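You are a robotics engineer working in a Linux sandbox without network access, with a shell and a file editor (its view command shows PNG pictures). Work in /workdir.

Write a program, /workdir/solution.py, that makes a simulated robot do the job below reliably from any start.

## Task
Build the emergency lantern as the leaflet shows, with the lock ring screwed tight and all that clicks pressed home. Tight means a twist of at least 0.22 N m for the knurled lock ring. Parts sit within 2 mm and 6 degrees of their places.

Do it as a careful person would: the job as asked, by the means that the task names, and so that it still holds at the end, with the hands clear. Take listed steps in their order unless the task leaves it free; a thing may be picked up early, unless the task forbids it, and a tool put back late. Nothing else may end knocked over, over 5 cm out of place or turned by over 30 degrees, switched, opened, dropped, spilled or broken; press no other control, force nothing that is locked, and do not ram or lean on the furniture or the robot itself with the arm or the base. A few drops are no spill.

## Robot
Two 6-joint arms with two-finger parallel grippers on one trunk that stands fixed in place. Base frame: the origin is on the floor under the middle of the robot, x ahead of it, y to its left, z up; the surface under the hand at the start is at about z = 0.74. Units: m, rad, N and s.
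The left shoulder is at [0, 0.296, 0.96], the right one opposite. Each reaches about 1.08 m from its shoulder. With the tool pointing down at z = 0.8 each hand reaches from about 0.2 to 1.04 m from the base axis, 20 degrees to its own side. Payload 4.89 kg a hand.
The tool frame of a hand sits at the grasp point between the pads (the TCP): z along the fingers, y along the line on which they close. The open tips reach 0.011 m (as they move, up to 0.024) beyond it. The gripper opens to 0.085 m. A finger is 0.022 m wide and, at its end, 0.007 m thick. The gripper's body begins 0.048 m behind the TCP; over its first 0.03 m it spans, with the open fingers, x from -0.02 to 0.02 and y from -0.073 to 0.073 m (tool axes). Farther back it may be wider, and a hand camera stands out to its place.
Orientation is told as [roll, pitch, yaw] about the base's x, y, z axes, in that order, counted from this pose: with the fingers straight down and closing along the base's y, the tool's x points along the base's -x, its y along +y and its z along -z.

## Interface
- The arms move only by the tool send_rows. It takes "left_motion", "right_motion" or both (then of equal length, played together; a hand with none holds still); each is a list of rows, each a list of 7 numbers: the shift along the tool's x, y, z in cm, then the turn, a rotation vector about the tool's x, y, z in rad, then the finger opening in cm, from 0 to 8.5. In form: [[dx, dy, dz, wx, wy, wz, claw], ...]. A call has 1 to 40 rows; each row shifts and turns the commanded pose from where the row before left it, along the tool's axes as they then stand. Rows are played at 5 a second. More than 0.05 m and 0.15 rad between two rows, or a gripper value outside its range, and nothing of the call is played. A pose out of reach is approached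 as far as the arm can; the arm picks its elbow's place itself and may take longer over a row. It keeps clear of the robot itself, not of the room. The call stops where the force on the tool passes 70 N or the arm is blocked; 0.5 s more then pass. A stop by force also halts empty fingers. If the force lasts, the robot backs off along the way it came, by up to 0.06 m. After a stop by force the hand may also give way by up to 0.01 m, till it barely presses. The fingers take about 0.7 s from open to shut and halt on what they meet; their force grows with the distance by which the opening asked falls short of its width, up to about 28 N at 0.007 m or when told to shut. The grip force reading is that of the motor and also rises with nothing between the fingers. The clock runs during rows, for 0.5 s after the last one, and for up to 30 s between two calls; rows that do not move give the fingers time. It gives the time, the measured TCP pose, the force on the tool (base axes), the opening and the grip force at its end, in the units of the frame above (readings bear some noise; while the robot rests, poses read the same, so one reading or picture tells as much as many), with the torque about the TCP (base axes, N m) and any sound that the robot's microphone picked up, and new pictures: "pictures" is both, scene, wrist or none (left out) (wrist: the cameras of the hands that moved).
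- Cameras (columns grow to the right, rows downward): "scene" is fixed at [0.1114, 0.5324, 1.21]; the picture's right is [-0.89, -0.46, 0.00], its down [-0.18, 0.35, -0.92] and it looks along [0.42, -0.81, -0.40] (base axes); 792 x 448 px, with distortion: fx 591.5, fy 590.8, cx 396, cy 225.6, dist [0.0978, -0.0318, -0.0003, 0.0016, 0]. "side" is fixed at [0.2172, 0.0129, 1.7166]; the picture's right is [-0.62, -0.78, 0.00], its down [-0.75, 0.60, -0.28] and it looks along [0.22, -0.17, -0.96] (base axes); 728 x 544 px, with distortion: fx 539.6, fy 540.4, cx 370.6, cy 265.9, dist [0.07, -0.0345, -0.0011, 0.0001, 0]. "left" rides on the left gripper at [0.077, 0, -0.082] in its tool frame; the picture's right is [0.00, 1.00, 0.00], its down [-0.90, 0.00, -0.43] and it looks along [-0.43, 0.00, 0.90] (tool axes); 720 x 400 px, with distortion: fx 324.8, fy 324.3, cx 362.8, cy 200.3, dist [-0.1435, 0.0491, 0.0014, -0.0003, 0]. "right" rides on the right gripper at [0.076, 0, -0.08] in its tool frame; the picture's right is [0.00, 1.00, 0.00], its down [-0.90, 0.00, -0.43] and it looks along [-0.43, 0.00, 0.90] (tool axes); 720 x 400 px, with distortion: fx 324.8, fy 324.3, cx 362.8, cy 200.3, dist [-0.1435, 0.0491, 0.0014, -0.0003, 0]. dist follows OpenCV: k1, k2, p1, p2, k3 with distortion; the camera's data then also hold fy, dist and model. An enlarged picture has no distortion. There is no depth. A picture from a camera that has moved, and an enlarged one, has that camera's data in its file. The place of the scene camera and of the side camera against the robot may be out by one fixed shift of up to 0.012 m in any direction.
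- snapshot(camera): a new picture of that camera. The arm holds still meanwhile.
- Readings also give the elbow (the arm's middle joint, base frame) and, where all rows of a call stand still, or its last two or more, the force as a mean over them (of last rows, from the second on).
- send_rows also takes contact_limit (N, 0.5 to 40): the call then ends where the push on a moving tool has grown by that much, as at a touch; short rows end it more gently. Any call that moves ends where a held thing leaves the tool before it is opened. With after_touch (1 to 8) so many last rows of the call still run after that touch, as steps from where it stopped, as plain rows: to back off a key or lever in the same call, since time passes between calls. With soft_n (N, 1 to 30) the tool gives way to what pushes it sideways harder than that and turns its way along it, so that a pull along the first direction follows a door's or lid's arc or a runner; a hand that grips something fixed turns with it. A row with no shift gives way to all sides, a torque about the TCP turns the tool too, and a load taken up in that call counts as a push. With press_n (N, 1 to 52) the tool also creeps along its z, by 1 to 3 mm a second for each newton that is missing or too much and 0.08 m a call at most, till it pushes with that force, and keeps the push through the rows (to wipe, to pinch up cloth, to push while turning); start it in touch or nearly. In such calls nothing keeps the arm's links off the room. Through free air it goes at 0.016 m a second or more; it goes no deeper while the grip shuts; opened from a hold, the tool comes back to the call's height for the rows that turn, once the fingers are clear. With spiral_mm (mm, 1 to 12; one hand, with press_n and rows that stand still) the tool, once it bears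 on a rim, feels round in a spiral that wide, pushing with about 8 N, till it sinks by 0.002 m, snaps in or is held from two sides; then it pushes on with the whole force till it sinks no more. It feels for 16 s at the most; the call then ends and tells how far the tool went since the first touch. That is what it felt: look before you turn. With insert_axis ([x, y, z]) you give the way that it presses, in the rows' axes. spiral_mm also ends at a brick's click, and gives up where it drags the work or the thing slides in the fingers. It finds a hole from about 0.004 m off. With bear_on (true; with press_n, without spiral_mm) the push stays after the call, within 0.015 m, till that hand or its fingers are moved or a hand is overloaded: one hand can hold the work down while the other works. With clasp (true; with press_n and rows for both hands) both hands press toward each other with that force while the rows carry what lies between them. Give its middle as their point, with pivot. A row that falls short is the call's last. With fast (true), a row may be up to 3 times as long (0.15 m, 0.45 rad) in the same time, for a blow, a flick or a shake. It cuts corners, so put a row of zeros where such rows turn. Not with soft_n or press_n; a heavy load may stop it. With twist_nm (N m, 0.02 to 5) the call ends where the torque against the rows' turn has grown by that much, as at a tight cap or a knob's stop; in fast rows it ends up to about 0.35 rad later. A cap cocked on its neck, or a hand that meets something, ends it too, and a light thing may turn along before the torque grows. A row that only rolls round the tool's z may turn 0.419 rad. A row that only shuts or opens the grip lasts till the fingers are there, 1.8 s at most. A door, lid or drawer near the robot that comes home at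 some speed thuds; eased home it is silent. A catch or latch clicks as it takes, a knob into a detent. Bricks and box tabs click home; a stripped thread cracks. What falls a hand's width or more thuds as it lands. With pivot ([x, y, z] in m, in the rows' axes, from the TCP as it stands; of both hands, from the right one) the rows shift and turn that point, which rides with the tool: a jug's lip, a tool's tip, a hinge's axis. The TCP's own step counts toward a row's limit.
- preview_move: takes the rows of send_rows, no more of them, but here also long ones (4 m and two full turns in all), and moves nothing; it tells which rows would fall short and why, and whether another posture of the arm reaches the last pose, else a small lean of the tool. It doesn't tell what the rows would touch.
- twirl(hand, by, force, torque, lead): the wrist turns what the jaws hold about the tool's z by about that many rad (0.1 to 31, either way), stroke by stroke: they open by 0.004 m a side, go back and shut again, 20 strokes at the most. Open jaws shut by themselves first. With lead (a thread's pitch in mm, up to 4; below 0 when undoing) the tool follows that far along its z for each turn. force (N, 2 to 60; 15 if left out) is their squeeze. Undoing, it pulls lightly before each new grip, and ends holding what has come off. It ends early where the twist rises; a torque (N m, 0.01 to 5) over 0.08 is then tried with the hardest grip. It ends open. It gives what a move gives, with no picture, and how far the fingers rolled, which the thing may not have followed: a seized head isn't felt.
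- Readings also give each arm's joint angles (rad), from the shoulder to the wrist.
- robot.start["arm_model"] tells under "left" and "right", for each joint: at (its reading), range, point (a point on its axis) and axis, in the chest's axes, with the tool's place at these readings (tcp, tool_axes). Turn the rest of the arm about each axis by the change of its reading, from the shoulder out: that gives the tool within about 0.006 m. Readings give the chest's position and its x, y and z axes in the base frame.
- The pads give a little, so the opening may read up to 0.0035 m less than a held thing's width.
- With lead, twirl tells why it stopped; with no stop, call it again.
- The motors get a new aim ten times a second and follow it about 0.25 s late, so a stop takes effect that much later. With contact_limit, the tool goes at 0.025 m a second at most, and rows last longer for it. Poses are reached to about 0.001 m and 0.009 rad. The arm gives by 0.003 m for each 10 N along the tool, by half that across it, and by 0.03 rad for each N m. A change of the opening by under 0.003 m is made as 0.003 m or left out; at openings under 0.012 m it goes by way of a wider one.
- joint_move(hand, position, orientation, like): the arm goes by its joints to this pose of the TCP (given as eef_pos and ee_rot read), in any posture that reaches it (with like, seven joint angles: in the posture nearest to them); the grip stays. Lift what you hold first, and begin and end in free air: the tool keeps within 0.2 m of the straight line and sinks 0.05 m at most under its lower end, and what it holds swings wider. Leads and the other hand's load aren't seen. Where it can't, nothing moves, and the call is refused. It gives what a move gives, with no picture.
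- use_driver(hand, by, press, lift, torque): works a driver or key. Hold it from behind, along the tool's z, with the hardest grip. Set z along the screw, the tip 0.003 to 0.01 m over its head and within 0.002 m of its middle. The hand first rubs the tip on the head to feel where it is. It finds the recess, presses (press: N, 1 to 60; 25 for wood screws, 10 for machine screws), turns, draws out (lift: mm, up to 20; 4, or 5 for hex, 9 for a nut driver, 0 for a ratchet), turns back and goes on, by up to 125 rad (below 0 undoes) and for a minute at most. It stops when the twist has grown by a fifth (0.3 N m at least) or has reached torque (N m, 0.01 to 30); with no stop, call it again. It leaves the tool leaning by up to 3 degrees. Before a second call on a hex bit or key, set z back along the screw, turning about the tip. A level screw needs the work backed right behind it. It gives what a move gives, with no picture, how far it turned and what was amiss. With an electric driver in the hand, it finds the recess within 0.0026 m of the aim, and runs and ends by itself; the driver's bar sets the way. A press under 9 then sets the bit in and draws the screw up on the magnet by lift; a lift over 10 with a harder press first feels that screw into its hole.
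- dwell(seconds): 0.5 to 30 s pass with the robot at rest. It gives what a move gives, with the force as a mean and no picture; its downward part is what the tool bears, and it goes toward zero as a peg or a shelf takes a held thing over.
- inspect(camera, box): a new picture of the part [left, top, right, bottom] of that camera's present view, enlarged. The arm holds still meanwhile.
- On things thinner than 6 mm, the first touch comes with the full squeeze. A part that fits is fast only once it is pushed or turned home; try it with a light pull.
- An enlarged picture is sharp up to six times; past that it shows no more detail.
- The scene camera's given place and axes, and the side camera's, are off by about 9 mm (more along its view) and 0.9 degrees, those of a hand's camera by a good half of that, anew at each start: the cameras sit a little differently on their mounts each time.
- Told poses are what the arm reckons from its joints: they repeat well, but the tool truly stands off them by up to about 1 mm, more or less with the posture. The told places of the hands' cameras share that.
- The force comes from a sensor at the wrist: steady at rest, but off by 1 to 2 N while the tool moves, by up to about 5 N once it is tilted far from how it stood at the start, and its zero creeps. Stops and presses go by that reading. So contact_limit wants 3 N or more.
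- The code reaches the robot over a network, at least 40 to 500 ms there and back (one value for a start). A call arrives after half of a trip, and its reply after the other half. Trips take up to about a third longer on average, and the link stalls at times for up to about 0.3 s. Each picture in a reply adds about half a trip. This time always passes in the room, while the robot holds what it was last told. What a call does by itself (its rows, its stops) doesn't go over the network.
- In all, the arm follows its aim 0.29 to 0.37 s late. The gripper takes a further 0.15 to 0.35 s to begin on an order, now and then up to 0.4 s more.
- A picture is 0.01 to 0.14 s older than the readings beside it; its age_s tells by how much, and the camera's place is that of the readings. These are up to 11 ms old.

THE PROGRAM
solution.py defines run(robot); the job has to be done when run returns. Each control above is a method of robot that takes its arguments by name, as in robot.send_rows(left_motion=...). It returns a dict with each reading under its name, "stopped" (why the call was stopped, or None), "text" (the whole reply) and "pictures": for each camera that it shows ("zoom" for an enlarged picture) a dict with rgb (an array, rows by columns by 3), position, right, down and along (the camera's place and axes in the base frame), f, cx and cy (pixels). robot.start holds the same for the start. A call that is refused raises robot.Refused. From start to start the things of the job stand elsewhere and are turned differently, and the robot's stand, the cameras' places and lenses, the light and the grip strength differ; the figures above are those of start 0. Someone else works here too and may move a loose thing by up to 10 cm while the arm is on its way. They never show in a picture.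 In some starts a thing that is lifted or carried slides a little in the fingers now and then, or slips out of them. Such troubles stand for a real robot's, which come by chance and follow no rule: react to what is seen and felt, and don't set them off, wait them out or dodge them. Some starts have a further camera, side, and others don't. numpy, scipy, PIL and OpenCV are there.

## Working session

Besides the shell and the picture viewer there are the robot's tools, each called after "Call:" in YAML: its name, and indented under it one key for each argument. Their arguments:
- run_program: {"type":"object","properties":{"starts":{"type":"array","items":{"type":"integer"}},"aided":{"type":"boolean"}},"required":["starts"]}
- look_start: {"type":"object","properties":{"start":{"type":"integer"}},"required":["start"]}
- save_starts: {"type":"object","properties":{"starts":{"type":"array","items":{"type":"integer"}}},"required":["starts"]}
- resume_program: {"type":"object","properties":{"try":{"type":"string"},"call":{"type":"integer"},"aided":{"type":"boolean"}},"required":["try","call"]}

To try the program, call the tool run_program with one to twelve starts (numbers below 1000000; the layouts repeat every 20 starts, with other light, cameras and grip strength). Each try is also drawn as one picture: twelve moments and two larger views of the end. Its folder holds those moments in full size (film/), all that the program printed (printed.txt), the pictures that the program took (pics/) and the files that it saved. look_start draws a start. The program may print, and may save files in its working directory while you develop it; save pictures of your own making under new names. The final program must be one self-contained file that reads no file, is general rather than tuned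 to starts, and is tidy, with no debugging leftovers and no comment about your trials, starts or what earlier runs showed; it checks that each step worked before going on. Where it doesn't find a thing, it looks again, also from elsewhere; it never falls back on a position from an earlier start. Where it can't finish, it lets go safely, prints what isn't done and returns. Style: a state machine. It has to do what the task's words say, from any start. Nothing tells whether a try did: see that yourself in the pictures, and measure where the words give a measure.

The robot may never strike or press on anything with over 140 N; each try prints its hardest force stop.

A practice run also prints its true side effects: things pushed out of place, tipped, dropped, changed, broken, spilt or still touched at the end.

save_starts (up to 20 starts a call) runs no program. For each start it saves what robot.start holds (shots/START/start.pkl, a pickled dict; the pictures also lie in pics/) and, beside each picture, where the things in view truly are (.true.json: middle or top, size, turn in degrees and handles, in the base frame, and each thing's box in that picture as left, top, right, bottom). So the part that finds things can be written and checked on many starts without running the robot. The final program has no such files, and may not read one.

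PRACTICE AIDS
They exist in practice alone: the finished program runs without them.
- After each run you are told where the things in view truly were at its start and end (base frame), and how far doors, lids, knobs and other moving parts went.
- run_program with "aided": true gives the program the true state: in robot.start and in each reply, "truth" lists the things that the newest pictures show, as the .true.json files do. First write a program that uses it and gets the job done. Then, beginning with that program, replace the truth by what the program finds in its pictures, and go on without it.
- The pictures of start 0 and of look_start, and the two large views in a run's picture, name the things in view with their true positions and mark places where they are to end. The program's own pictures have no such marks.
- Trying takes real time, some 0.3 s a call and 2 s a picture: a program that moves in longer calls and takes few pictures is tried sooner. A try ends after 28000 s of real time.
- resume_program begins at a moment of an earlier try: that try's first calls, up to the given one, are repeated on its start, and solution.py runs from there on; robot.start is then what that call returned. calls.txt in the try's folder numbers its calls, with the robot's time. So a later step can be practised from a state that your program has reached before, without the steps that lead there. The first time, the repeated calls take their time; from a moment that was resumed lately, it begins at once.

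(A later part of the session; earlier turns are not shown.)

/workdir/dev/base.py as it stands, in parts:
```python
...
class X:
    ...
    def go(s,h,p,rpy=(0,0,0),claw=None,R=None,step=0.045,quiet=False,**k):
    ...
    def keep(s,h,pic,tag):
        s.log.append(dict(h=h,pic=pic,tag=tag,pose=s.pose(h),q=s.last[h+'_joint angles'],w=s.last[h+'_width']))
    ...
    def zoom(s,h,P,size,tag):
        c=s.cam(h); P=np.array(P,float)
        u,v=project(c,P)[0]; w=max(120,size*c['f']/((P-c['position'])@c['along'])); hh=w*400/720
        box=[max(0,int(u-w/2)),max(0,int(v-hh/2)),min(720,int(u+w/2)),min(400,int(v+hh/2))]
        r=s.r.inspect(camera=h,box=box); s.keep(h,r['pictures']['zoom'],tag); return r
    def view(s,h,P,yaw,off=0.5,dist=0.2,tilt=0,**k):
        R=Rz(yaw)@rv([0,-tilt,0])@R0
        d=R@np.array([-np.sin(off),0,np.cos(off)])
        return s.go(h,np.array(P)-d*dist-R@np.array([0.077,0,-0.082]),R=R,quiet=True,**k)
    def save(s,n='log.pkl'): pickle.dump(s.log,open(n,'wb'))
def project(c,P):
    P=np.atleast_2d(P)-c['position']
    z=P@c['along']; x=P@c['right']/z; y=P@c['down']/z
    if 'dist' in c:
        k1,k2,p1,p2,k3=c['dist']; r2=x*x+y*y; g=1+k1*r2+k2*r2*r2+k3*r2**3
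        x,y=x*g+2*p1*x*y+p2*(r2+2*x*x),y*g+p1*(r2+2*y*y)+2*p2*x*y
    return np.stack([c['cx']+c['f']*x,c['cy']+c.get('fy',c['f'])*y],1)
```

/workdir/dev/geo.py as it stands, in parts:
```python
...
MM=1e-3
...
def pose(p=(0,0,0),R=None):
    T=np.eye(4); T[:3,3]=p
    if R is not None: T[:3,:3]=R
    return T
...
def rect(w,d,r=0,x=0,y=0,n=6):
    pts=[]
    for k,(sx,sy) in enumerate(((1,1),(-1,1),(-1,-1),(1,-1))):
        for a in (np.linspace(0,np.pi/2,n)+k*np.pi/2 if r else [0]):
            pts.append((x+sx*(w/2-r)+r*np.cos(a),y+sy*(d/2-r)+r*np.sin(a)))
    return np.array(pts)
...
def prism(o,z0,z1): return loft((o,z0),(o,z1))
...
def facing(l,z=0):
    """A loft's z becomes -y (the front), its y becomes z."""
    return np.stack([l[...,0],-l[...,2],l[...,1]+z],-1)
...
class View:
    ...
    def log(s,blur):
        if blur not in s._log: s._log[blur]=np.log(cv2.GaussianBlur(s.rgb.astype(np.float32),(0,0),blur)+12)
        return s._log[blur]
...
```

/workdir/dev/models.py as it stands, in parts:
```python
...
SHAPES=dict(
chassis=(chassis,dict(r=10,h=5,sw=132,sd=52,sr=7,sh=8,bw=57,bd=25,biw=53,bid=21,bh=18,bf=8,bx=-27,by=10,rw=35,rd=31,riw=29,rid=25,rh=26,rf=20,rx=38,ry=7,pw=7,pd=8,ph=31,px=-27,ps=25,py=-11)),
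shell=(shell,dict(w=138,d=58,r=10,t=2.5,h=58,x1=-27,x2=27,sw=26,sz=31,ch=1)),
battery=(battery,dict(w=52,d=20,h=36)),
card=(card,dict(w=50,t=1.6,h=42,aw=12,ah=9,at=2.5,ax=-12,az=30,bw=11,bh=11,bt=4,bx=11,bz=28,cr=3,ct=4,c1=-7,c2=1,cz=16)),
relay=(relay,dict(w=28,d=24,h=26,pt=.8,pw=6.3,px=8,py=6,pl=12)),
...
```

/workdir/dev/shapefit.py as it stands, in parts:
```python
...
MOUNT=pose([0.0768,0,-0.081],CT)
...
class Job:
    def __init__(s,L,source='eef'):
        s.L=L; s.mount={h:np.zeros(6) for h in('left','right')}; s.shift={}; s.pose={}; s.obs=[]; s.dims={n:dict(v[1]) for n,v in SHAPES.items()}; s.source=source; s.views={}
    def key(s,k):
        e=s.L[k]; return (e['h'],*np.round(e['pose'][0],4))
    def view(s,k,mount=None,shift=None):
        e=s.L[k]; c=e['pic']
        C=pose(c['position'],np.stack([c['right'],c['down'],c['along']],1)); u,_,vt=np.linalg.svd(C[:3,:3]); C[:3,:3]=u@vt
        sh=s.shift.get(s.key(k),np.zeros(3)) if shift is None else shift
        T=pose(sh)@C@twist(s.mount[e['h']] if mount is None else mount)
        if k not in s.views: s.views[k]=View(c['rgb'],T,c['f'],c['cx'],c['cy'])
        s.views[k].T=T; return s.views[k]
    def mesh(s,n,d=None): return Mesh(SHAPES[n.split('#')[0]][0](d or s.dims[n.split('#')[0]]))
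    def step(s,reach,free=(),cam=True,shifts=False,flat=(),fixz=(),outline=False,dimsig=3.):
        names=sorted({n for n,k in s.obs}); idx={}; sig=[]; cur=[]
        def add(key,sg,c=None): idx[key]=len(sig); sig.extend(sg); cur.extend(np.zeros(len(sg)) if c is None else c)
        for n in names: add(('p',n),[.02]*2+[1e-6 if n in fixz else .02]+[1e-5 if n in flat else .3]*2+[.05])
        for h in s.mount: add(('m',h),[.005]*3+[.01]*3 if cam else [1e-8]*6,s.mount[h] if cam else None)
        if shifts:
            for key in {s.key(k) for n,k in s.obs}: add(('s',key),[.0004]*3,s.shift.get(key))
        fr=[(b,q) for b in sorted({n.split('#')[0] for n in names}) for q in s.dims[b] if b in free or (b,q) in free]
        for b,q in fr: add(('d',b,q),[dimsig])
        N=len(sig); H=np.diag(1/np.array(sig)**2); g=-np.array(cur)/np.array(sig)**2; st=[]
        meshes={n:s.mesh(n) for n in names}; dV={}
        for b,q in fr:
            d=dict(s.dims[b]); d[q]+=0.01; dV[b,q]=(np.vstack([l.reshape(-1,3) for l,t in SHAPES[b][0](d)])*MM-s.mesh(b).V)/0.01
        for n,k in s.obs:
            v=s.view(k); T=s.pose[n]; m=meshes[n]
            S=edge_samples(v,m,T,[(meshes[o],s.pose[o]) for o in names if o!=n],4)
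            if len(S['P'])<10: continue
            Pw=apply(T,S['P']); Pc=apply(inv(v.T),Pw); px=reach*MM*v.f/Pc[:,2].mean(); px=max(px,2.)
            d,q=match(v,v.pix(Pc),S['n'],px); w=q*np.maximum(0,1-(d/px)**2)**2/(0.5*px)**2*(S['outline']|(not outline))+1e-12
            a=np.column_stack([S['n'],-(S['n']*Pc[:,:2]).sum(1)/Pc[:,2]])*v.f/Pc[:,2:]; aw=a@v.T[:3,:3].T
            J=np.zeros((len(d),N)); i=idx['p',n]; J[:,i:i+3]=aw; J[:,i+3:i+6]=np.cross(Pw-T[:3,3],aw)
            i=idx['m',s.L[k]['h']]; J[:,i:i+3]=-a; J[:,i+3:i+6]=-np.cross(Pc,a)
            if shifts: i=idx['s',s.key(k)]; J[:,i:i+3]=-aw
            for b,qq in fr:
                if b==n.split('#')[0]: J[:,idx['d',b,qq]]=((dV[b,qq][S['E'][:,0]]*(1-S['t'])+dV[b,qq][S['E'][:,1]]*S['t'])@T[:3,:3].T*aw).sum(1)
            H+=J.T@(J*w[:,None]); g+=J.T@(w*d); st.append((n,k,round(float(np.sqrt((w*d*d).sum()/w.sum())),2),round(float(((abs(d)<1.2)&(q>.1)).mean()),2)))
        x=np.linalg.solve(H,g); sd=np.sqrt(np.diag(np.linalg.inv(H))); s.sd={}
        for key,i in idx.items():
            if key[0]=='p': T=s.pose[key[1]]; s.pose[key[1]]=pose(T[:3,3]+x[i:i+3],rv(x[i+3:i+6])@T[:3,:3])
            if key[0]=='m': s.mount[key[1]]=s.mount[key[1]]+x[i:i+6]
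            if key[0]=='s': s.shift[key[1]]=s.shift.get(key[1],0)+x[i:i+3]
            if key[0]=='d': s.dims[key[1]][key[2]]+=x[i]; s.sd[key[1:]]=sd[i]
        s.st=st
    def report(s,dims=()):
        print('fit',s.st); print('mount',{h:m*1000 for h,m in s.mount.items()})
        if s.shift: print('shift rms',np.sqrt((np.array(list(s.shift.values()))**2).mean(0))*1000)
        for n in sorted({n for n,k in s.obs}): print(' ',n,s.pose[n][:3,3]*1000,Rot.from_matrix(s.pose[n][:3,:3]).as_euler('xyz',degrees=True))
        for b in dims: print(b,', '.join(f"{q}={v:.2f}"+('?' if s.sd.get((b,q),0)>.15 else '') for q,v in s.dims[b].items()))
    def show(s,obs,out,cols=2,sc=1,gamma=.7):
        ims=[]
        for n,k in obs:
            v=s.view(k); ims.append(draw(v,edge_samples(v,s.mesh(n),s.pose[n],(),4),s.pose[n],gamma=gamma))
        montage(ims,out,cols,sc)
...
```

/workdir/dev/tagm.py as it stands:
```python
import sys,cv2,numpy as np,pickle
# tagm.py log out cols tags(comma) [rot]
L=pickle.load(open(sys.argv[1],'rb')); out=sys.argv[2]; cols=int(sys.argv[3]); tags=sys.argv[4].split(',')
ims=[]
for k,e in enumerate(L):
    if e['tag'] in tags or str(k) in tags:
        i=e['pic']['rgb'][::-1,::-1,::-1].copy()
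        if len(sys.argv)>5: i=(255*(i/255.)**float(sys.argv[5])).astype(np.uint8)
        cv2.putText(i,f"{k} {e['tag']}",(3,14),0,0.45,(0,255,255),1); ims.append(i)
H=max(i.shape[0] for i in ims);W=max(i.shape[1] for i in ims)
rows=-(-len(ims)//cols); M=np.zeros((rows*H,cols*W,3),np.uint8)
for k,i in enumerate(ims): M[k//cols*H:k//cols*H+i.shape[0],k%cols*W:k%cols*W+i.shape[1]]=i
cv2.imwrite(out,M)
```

View /tmp/a.png

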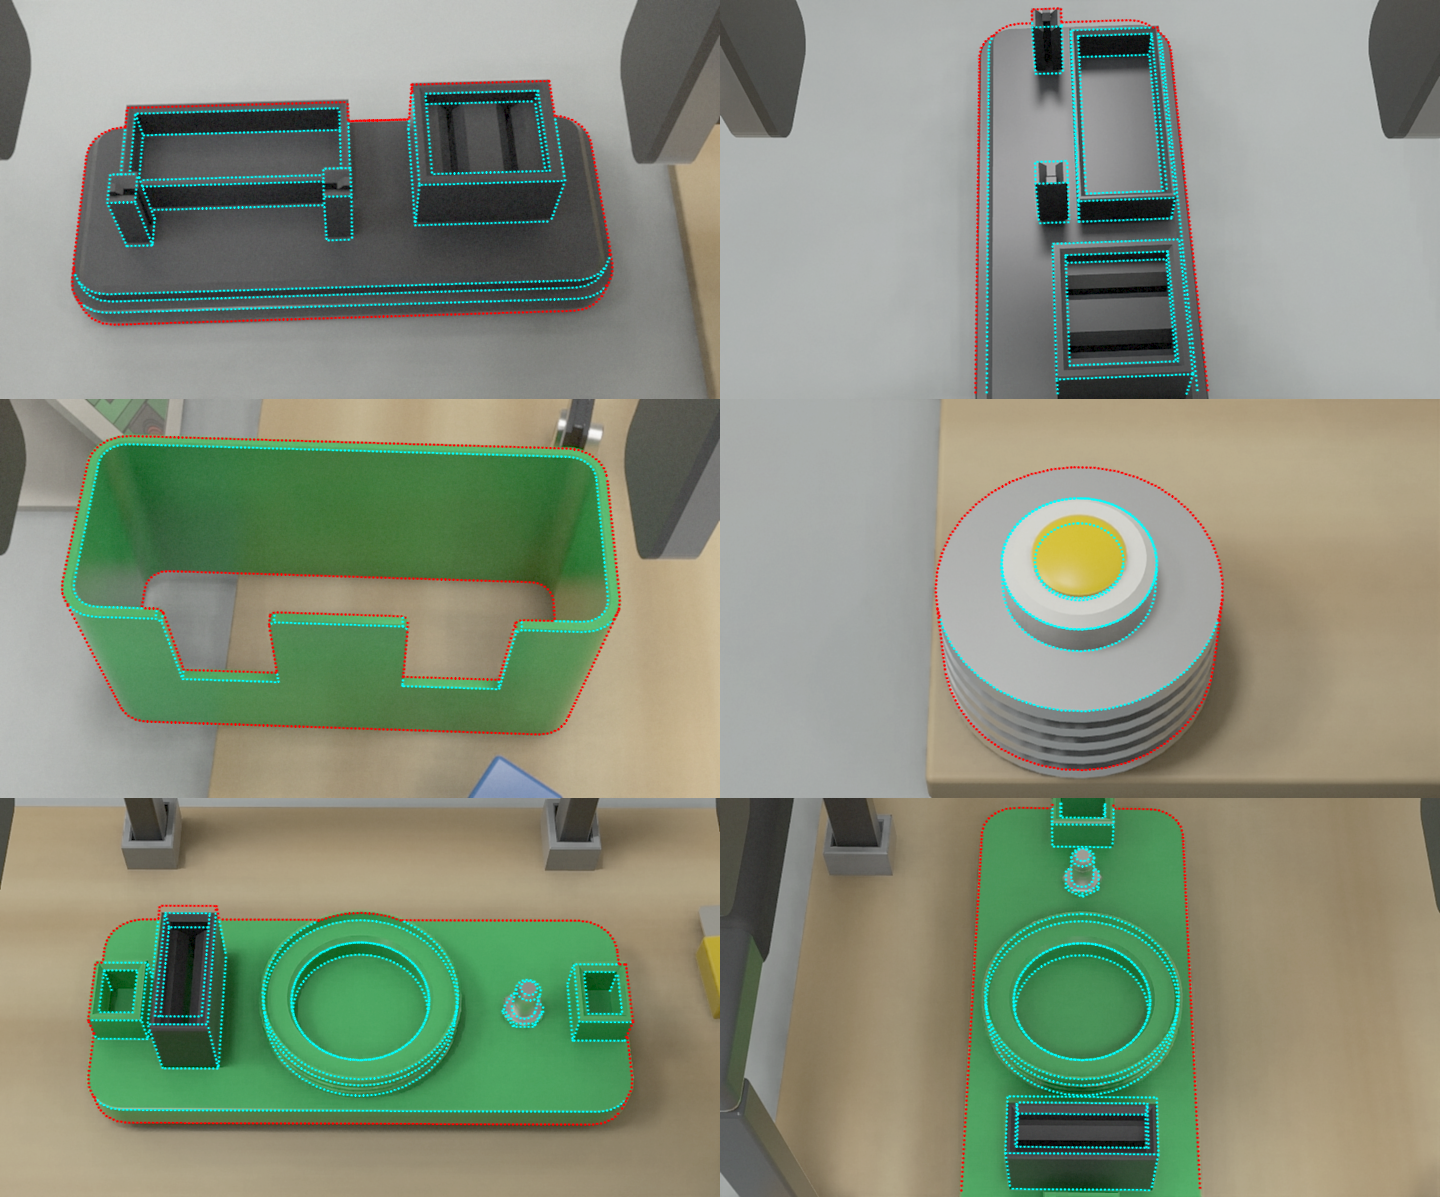

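```bash
cd /workdir; cat > dev/e2.py <<'E'
def run(robot):
    x=X(robot)
    T={t['name']:t for t in robot.start['truth']}
    P=lambda n:np.array([t['centre'] for k,t in T.items() if n in k][0])
    def still(h,n=3,claw=None,**k):
        if claw is not None: x.claw[h]=claw
        x.last=robot.send_rows(**{h+'_motion':[[0,0,0,0,0,0,x.claw[h]]]*n},**k); return x.last
    def fingers(h):
        for claw in(8.5,5.0,2.0,0):
            still(h,6,claw); print(h,claw,x.last[h+'_width'],x.last[h+'_grip_force'])
            for box in([[130,230,330,400],[420,230,620,400],[180,200,540,400]] if claw==8.5 else [[200,200,540,400]]):
                x.keep(h,robot.inspect(camera=h,box=box)['pictures']['zoom'],'finger')
        still(h,6,8.5)
    # gripper profile in the scene camera
    c=robot.start['pictures']['scene']; a=c['along'].copy(); a[2]=0; a/=np.linalg.norm(a)
    p=c['position']+0.45*a; p[2]=c['position'][2]-0.1; yaw=np.arctan2(a[1],a[0]); print(p,yaw)
    for y,claw in((yaw,8.5),(yaw,4.0),(yaw,0),(yaw+np.pi/2,8.5)):
        x.go('left',p,(0,0,y),claw); still('left',6)
        u,v=project(c,p+[0,0,0.06])[0]
        x.keep('left',robot.inspect(camera='scene',box=[max(0,int(u-150)),max(0,int(v-140)),min(792,int(u+150)),min(448,int(v+140))])['pictures']['zoom'],'gripper')
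    x.go('left',[0.42,-0.2,0.95]); fingers('left')
    for yaw,d,off,tilt in((0,.35,.4,0),(0,.17,.4,0),(-1.57,.35,.4,0),(-3.1,.3,.3,0),(1.57,.3,.4,0),(0,.22,.5,.65),(-1.57,.25,.5,.6)):
        x.view('left',P('chassis'),yaw,off,d,tilt); still('left'); x.zoom('left',P('chassis'),0.17,'chassis'); x.zoom('left',P('chassis')+[0,-.035,.01],0.07,'socket')
    x.go('left',[0.4,-0.15,0.95])
    for yaw,off,tilt in((0,.6,0),(-1.2,.6,.3),(-2.5,.5,.3)):
        x.view('left',P('battery'),yaw,off,.22,tilt); still('left'); x.zoom('left',P('battery'),0.11,'battery'); x.zoom('left',P('rocker'),0.08,'rocker')
    x.go('left',[0.36,0.2,0.95]); x.go('left',[0.36,0.2,0.80],claw=0); 
    for d in([1,0,0],[0,1,0],[0,0,1],[-1,0,0],[0,-1,0],[0,0,-1]):
        for k in(0.03,0.1,0.5):
            b=np.array(x.last['left_eef_pos']); x.last=robot.send_rows(left_motion=[[*(float(v*k) for v in d),0,0,0,0]]); e=np.array(x.last['left_eef_pos']); still('left',3)
            print('step',d,k,((e-b)*1000).round(1),((np.array(x.last['left_eef_pos'])-b)*1000).round(1),x.last['left_ee_rot'])
    x.go('left',[0.36,0.2,0.775]); still('left')
    r=x.go('left',[0.36,0.2,0.755],contact_limit=4); print(r['text']); print(still('left')['text'])
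    r=robot.send_rows(left_motion=[[0,0,0,0,0,0,0]]*10,press_n=20); print(r['text']); x.last=r
    x.go('left',[0.36,0.2,0.85]);x.go('left',[0.36,0.35,1.0],claw=8.5)
    x.go('right',[0.45,-0.3,0.97]); fingers('right')
    for yaw,d,off,tilt in((0,.36,.4,0),(0,.21,.35,0),(-1.57,.3,.4,0),(-2.6,.3,.5,0),(1.2,.3,.5,0),(0,.25,.5,.6),(-1.57,.25,.5,.6)):
        x.view('right',P('deck'),yaw,off,d,tilt); still('right'); x.zoom('right',P('deck'),0.17,'deck')
        if d>.25: x.zoom('right',P('handle'),0.22,'handle'); x.zoom('right',P('deck'),0.09,'collar')
    x.go('right',[0.45,-0.35,0.97])
    for yaw,off,tilt in((0,.6,0),(-1.57,.6,.1),(-2.6,.5,0),(-0.8,.55,.55),(1.2,.5,0)):
        x.view('right',P('yellow'),yaw,off,.23,tilt); still('right')
        for n,sz in(('yellow',.08),('knob',.07),('dome',.13),('reflector',.08)):
            try: x.zoom('right',P(n),sz,n)
            except robot.Refused as e: print(e)
    x.save()
E
cat dev/base.py dev/e2.py > solution.py
```

```text
(no output)
```

Call:
run_program:
  starts: [3]
  aided: true

```text
start 3: the program ran to its end; ended at 268 s after 182 calls; force stops 0; side effects: none; picture: runs/005_start3/film.png
truly, at the start (base frame, m): lantern chassis middle [0.546, -0.246, 0.755], turned -95.0 degrees; blue battery block middle [0.445, -0.02, 0.764], turned -96.0 degrees; red driver card middle [0.492, -0.068, 0.767], turned -90.0 degrees; rocker switch panel middle [0.434, 0.078, 0.762], turned 108.0 degrees; charging jack panel middle [0.547, -0.057, 0.762], turned 170.0 degrees; finned diode block middle [0.363, -0.38, 0.757], turned -90.0 degrees; lamp reflector middle [0.47, -0.377, 0.755], turned -90.0 degrees; white diffuser dome middle [0.483, -0.447, 0.773], turned -176.0 degrees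; lantern relay middle [0.367, -0.142, 0.757], turned -70.0 degrees; slotted lantern shell middle [0.617, -0.08, 0.775], turned -83.0 degrees; lantern deck middle [0.56, -0.457, 0.762], turned -90.0 degrees; knurled lock ring middle [0.516, -0.595, 0.75], turned 169.0 degrees; orange dimmer knob middle [0.44, -0.52, 0.753], turned 85.0 degrees; yellow lantern fuse middle [0.427, -0.449, 0.75], turned -158.0 degrees; lantern handle middle [0.625, -0.457, 0.794], turned -90.0 degrees; lantern lamp parts board middle [0.505, -0.457, 0.75], turned -90.0 degrees
truly, at the end (base frame, m): lantern chassis middle [0.546, -0.246, 0.755], turned -95.0 degrees; blue battery block middle [0.445, -0.02, 0.764], turned -96.0 degrees; red driver card middle [0.492, -0.068, 0.767], turned -90.0 degrees; rocker switch panel middle [0.434, 0.078, 0.762], turned 108.0 degrees; charging jack panel middle [0.547, -0.057, 0.762], turned 170.0 degrees; finned diode block middle [0.363, -0.38, 0.757], turned -90.0 degrees; lamp reflector middle [0.47, -0.377, 0.755], turned -90.0 degrees; white diffuser dome middle [0.483, -0.447, 0.773], turned -176.0 degrees; lantern relay middle [0.367, -0.142, 0.757], turned -70.0 degrees; slotted lantern shell middle [0.617, -0.08, 0.775], turned -83.0 degrees; lantern deck middle [0.56, -0.457, 0.762], turned -90.0 degrees; knurled lock ring middle [0.516, -0.595, 0.75], turned 169.0 degrees; orange dimmer knob middle [0.44, -0.52, 0.753], turned 85.0 degrees; yellow lantern fuse middle [0.427, -0.449, 0.75], turned -158.0 degrees; lantern handle middle [0.625, -0.457, 0.794], turned -90.0 degrees; lantern lamp parts board middle [0.505, -0.457, 0.75], turned -90.0 degrees
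2.793]
chest position: [0.0, 0.0002, 0.9601]
chest axes: [[1.0, 0.0, 0.0], [0.0, 1.0, 0.0], [0.0, 0.0, 1.0]]
stopped in row 1 (left hand): the force on the tool changed by as much as was asked; the commanded pose now lies on the row's line, as far along as the tool got
clock: 165.8
left_eef_pos: [0.3595, 0.1996, 0.764]
left_ee_rot: [0.0, -0.004, -0.002]
left_wrist_force: [0.5, 0.2, 0.5]
left_mean force: [0.46, 0.27, 0.57]
left_moment: [-0.03, 0.07, 0.0]
left_width: 0.0
left_grip_force: 30.4
left_joint angles: [0.265, 0.251, 0.0, 2.524, 2.78, 1.571, 0.264]
left_elbow: [0.16, 0.385, 1.372]
right_eef_pos: [0.497, -0.5255, 1.0061]
right_ee_rot: [0.0, 0.0, 0.0]
right_wrist_force: [0.0, -0.1, -0.2]
right_mean force: [0.04, -0.23, -0.25]
right_moment: [0.01, 0.0, -0.01]
right_width: 0.0851
right_grip_force: 0.0
right_joint angles: [-0.539, -0.093, 0.0, 2.014, 1.923, 1.571, -0.539]
right_elbow: [0.0299, -0.3941, 1.383]
left joints allow a turn about the tool's z of: [3.316, -2.793]
chest position: [-0.0001, 0.0002, 0.9601]
chest axes: [[1.0, 0.0, 0.0], [0.0, 1.0, 0.0], [0.0, 0.0, 1.0]]
clock: 168.8
left_eef_pos: [0.3596, 0.1996, 0.7639]
left_ee_rot: [-0.002, 0.0, -0.002]
left_wrist_force: [-5.5, 0.8, 19.3]
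left_mean force: [-5.34, 0.69, 18.76]
left_moment: [-0.03, 0.24, -0.01]
left_width: 0.0
left_grip_force: 29.8
left_joint angles: [0.264, 0.253, 0.0, 2.522, 2.775, 1.569, 0.262]
left_elbow: [0.1609, 0.3861, 1.372]
right_eef_pos: [0.4967, -0.5256, 1.0062]
right_ee_rot: [0.0, -0.002, 0.0]
right_wrist_force: [-0.3, -0.2, -0.4]
right_mean force: [0.03, -0.24, -0.27]
right_moment: [0.02, -0.03, -0.01]
right_width: 0.0851
right_grip_force: 0.1
right_joint angles: [-0.539, -0.093, 0.0, 2.014, 1.923, 1.571, -0.539]
right_elbow: [0.0299, -0.3941, 1.383]
left joints allow a turn about the tool's z of: [3.316, -2.793]
chest position: [-0.0004, 0.0001, 0.9601]
chest axes: [[1.0, 0.0, 0.0004], [0.0, 1.0, 0.0001], [-0.0004, -0.0001, 1.0]]
go left [0.36 0.2  0.85] -> [0.36, 0.2005, 0.8433] [0.0, -0.004, 0.005] F [-0.1, 0.3, 0.0] w 0.0 t 170.2 None
go left [0.36 0.35 1.  ] -> [0.3605, 0.3494, 1.0004] [-0.003, 0.0, -0.002] F [-0.1, -0.2, 0.1] w 0.0851 t 172.2 None
go right [ 0.45 -0.3   0.97] -> [0.4501, -0.2995, 0.9698] [-0.003, 0.0, 0.0] F [0.3, -1.2, 0.1] w 0.0851 t 174.4 None
right 8.5 0.0851 0.0
right 5.0 0.0505 0.0
right 2.0 0.0205 0.1
right 0 0.0 27.5
go right [ 0.45 -0.35  0.97] -> [0.4491, -0.3501, 0.9704] [0.002, -0.004, 0.004] F [0.5, -0.6, -0.4] w 0.0851 t 234.9 None
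```

```bash
cd /workdir; grep -E "^(step|left [0-9]|go)" runs/005_start3/printed.txt | cut -c1-170; grep -B14 -m1 "stopped in row" runs/005_start3/printed.txt | head -3;  L=runs/005_start3/log.pkl; python3 dev/tagm.py $L /tmp/a.png 2 gripper 0.55; python3 dev/tagm.py $L /tmp/b.png 2 4,5,6,7,8,9 0.6; python3 -c "
import pickle
print([(k,e['tag']) for k,e in enumerate(pickle.load(open('$L','rb')))])"
```

```text
go left [0.3202 0.1066 0.9576] -> [0.3202, 0.1069, 0.9575] [0.002, -0.002, -1.227] F [0.0, -0.4, -0.2] w 0.0851 t 2.9 None
go left [0.3202 0.1066 0.9576] -> [0.3203, 0.1069, 0.9576] [-0.001, -0.005, -1.229] F [0.4, -0.3, 0.0] w 0.0399 t 7.5 None
go left [0.3202 0.1066 0.9576] -> [0.3203, 0.1067, 0.9576] [0.007, 0.004, -1.229] F [0.0, 0.0, 0.0] w 0.0 t 12.0 None
go left [0.3202 0.1066 0.9576] -> [0.3203, 0.1061, 0.9575] [0.0, 0.0, 0.349] F [-0.2, -0.1, -0.1] w 0.0851 t 18.0 None
go left [ 0.42 -0.2   0.95] -> [0.42, -0.2, 0.9508] [0.004, 0.002, 0.004] F [0.5, 0.4, 0.1] w 0.0851 t 23.2 None
left 8.5 0.0851 0.1
left 5.0 0.0505 0.1
left 2.0 0.0205 0.0
left 0 0.0 27.1
go left [ 0.4  -0.15  0.95] -> [0.3997, -0.1501, 0.9499] [-0.002, -0.005, -0.004] F [0.2, 0.2, 0.0] w 0.0851 t 87.9 None
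go left [0.36 0.2  0.95] -> [0.3596, 0.2, 0.95] [-0.004, 0.002, 0.0] F [0.5, 0.2, 0.1] w 0.0851 t 108.0 None
go left [0.36 0.2  0.8 ] -> [0.3609, 0.2006, 0.8011] [0.009, 0.0, -0.002] F [0.3, -0.2, 0.4] w 0.0 t 109.8 None
step [1, 0, 0] 0.03 [ 0.1  0.2 -1. ] [ 0.1  0.2 -1. ] [0.007, -0.002, -0.002]
step [1, 0, 0] 0.1 [-0.8 -0.4  0.2] [-0.8 -0.4  0.1] [0.007, -0.002, -0.002]
step [1, 0, 0] 0.5 [-5.7  0.4  0. ] [-5.6  0.3  0. ] [0.007, -0.002, -0.002]
step [0, 1, 0] 0.03 [-0.1  0.   0. ] [-0.1  0.   0. ] [0.007, -0.002, -0.002]
step [0, 1, 0] 0.1 [-0.4  0.8 -0.1] [-0.4  0.8 -0.1] [0.007, -0.002, -0.002]
step [0, 1, 0] 0.5 [0.  5.3 0.2] [-0.1  5.3  0.2] [0.007, -0.002, -0.002]
step [0, 0, 1] 0.03 [0. 0. 0.] [0. 0. 0.] [0.007, -0.002, -0.002]
step [0, 0, 1] 0.1 [ 1.1  0.6 -1.1] [ 1.   0.6 -1.2] [0.007, -0.002, -0.002]
step [0, 0, 1] 0.5 [-0.8 -0.5 -4.9] [-0.8 -0.5 -4.9] [0.007, -0.002, -0.002]
step [-1, 0, 0] 0.03 [ 1.1  0.5 -0.2] [ 1.1  0.4 -0.2] [0.007, -0.002, -0.002]
step [-1, 0, 0] 0.1 [0.8 0.2 0.1] [0.8 0.2 0.1] [0.007, -0.002, -0.002]
step [-1, 0, 0] 0.5 [ 4.6 -0.8  0.2] [ 4.6 -0.8  0.2] [0.007, -0.002, -0.002]
step [0, -1, 0] 0.03 [0. 0. 0.] [0. 0. 0.] [0.007, -0.002, -0.002]
step [0, -1, 0] 0.1 [ 0.1 -0.6  0. ] [ 0.1 -0.6  0. ] [0.007, -0.002, -0.002]
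step [0, -1, 0] 0.5 [-0.2 -5.3 -0.2] [-0.3 -5.3 -0.2] [0.007, -0.002, -0.002]
step [0, 0, -1] 0.03 [0. 0. 0.] [0. 0. 0.] [0.007, -0.002, -0.002]
step [0, 0, -1] 0.1 [ 0.  -0.1  1.2] [ 0.  -0.1  1.2] [0.007, -0.002, -0.002]
step [0, 0, -1] 0.5 [-0.1  0.   5.1] [-0.1  0.   5.1] [0.007, -0.002, -0.002]
go left [0.36  0.2   0.775] -> [0.3611, 0.2, 0.7751] [-0.003, 0.004, -0.002] F [0.4, 0.3, 0.4] w 0.0 t 161.0 None
go left [0.36  0.2   0.755] -> [0.3595, 0.1996, 0.764] [0.0, -0.002, -0.002] F [0.3, 0.3, 0.5] w 0.0 t 164.3 stopped in row 1 (left hand): the force on the tool changed b
go left [0.36 0.2  0.85] -> [0.36, 0.2005, 0.8433] [0.0, -0.004, 0.005] F [-0.1, 0.3, 0.0] w 0.0 t 170.2 None
go left [0.36 0.35 1.  ] -> [0.3605, 0.3494, 1.0004] [-0.003, 0.0, -0.002] F [-0.1, -0.2, 0.1] w 0.0851 t 172.2 None
go right [ 0.45 -0.3   0.97] -> [0.4501, -0.2995, 0.9698] [-0.003, 0.0, 0.0] F [0.3, -1.2, 0.1] w 0.0851 t 174.4 None
go right [ 0.45 -0.35  0.97] -> [0.4491, -0.3501, 0.9704] [0.002, -0.004, 0.004] F [0.5, -0.6, -0.4] w 0.0851 t 234.9 None
step [0, 1, 0] 0.5 [0.  5.3 0.2] [-0.1  5.3  0.2] [0.007, -0.002, -0.002]
step [0, 0, 1] 0.03 [0. 0. 0.] [0. 0. 0.] [0.007, -0.002, -0.002]
step [0, 0, 1] 0.1 [ 1.1  0.6 -1.1] [ 1.   0.6 -1.2] [0.007, -0.002, -0.002]
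[(0, 'gripper'), (1, 'gripper'), (2, 'gripper'), (3, 'gripper'), (4, 'finger'), (5, 'finger'), (6, 'finger'), (7, 'finger'), (8, 'finger'), (9, 'finger'), (10, 'chassis'), (11, 'socket'), (12, 'chassis'), (13, 'socket'), (14, 'chassis'), (15, 'socket'), (16, 'chassis'), (17, 'socket'), (18, 'chassis'), (19, 'socket'), (20, 'chassis'), (21, 'socket'), (22, 'chassis'), (23, 'socket'), (24, 'battery'), (25, 'rocker'), (26, 'battery'), (27, 'rocker'), (28, 'battery'), (29, 'rocker'), (30, 'finger'), (31, 'finger'), (32, 'finger'), (33, 'finger'), (34, 'finger'), (35, 'finger'), (36, 'deck'), (37, 'handle'), (38, 'collar'), (39, 'deck'), (40, 'deck'), (41, 'handle'), (42, 'collar'), (43, 'deck'), (44, 'handle'), (45, 'collar'), (46, 'deck'), (47, 'handle'), (48, 'collar'), (49, 'deck'), (50, 'deck'), (51, 'yellow'), (52, 'knob'), (53, 'dome'), (54, 'reflector'), (55, 'yellow'), (56, 'knob'), (57, 'dome'), (58, 'reflector'), (59, 'yellow'), (60, 'knob'), (61, 'dome'), (62, 'reflector'), (63, 'yellow'), (64, 'knob'), (65, 'dome'), (66, 'reflector'), (67, 'yellow'), (68, 'knob'), (69, 'dome'), (70, 'reflector')]
```

View /tmp/a.png

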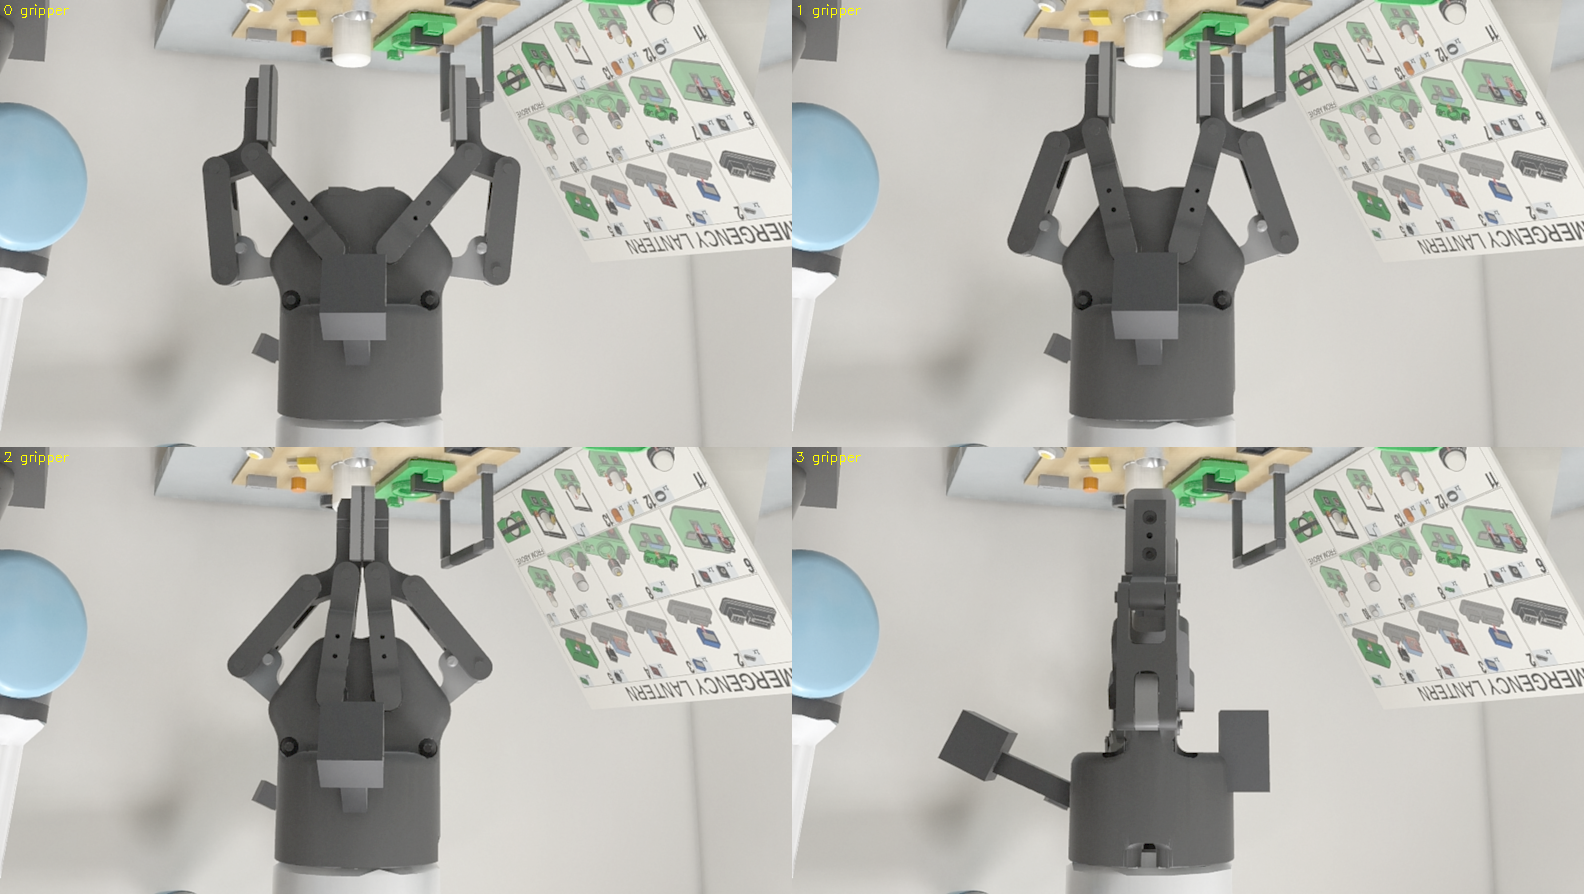

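View /tmp/b.png

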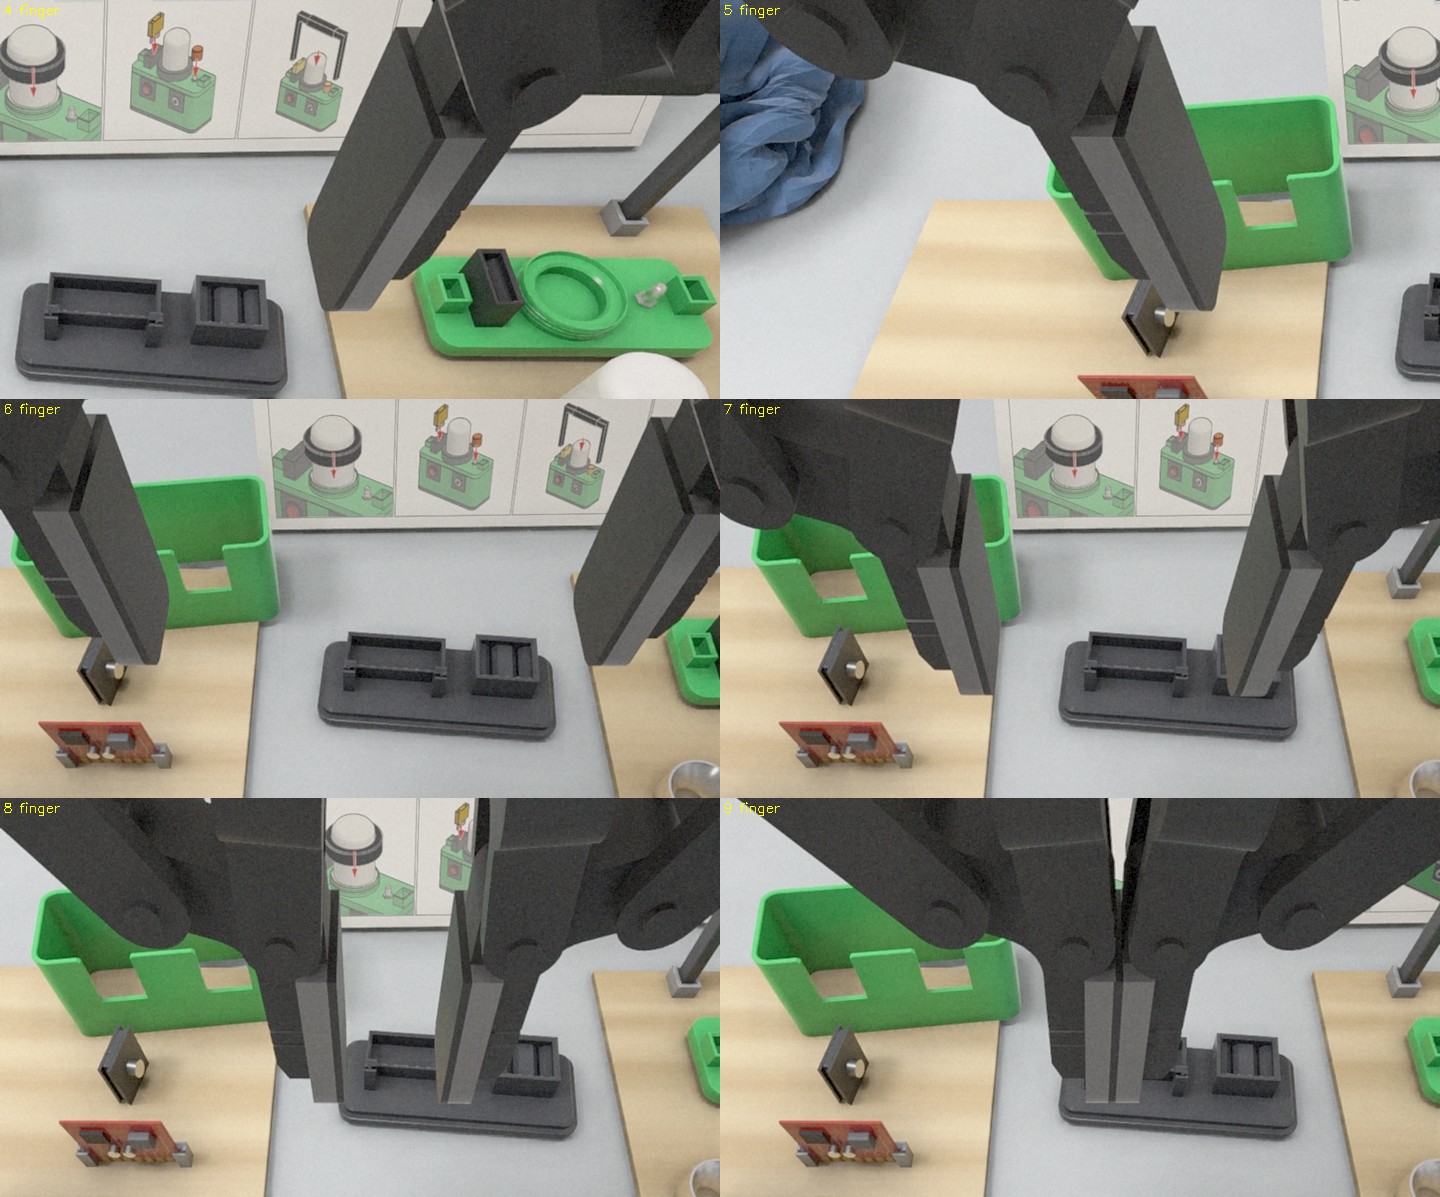

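```bash
cd /workdir
cat >> dev/models.py <<'E'
def tip(w): return 0.011+np.sqrt(.0575**2-(w/2-.0057)**2)-.0442
def pads(p):
    w=p['w']; t=tip(w*MM)/MM+p['dz']; L=[]
    o=rect(2*p['hx'],2*p['l'],p['r'],0,t-p['l'])[:12]; o=np.vstack([o,[(-p['hx'],t-p['l']),(p['hx'],t-p['l'])]])
    for sg in(-1,1):
        a,b,c=sg*(w/2+p['dy']),sg*(w/2+p['dy']+p['s']),sg*(w/2+p['dy']+p['t'])
        L+=[(facing(prism(o,*sorted((a,b)))),'dark'),(facing(prism(o,*sorted((b,c)))),'any')]
    return L
for w in(85.1,50.5,20.5,0): SHAPES['pads%d'%w]=(pads,dict(w=w,dz=0,dy=0,hx=11,l=37.5,r=2.5,s=1.3,t=7.5))
E
python3 - <<'E'
s=open('/workdir/dev/shapefit.py').read()
s=s.replace("        sh=s.shift.get","        if s.source=='eef': C=pose(*e['pose'])@MOUNT\n        sh=s.shift.get")
s=s.replace("source='eef'):","source='cam'):")
s=s.replace("        s.views[k].T=T; return","        s.views[k].T=T; s.views[k].f=c['f']*(1+s.df); return").replace("s.views={}","s.views={}; s.df=0")
s=s.replace("        if shifts:\n            for key","        add(('f',),[.01 if focal else 1e-8],[s.df*focal])\n        if shifts:\n            for key").replace("fixz=(),","fixz=(),focal=False,")
s=s.replace("            if shifts: i=idx","            J[:,idx['f',]]=(S['n']*Pc[:,:2]).sum(1)/Pc[:,2]*v.f\n            if shifts: i=idx")
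s=s.replace("            if key[0]=='m'","            if key[0]=='f': s.df+=x[i]\n            if key[0]=='m'")
s=s.replace("print('mount',","print('df',s.df,'mount',")
s=s.replace("[.005]*3+[.01]*3 if cam","[.02]*3+[.02]*3 if cam")
open('/workdir/dev/shapefit.py','w').write(s)
E
cat > /tmp/f3.py <<'E'
import sys; sys.path.insert(0,'/workdir/dev')
from shapefit import *
L=pickle.load(open('/workdir/runs/005_start3/log.pkl','rb')); tag=lambda t:[k for k,e in enumerate(L) if e['tag']==t]
J=Job(L,'eef'); J.dims.update({k:v for k,v in pickle.load(open('/tmp/j2.pkl','rb'))[2].items()})
# rough mount from the pads alone
for h,ks in(('left',(4,5,6)),('right',(30,31,32))):
    n='pads85#'+h; J.pose[n]=pose(*L[ks[0]]['pose']); J.mount[h]=np.array([0,0,-.01,0,0,0])
J.show([('pads85#left',4),('pads85#left',5),('pads85#right',30),('pads85#right',31)],'/tmp/a.png',gamma=.55)
E
python3 /tmp/f3.py
```

```text
(no output)
```

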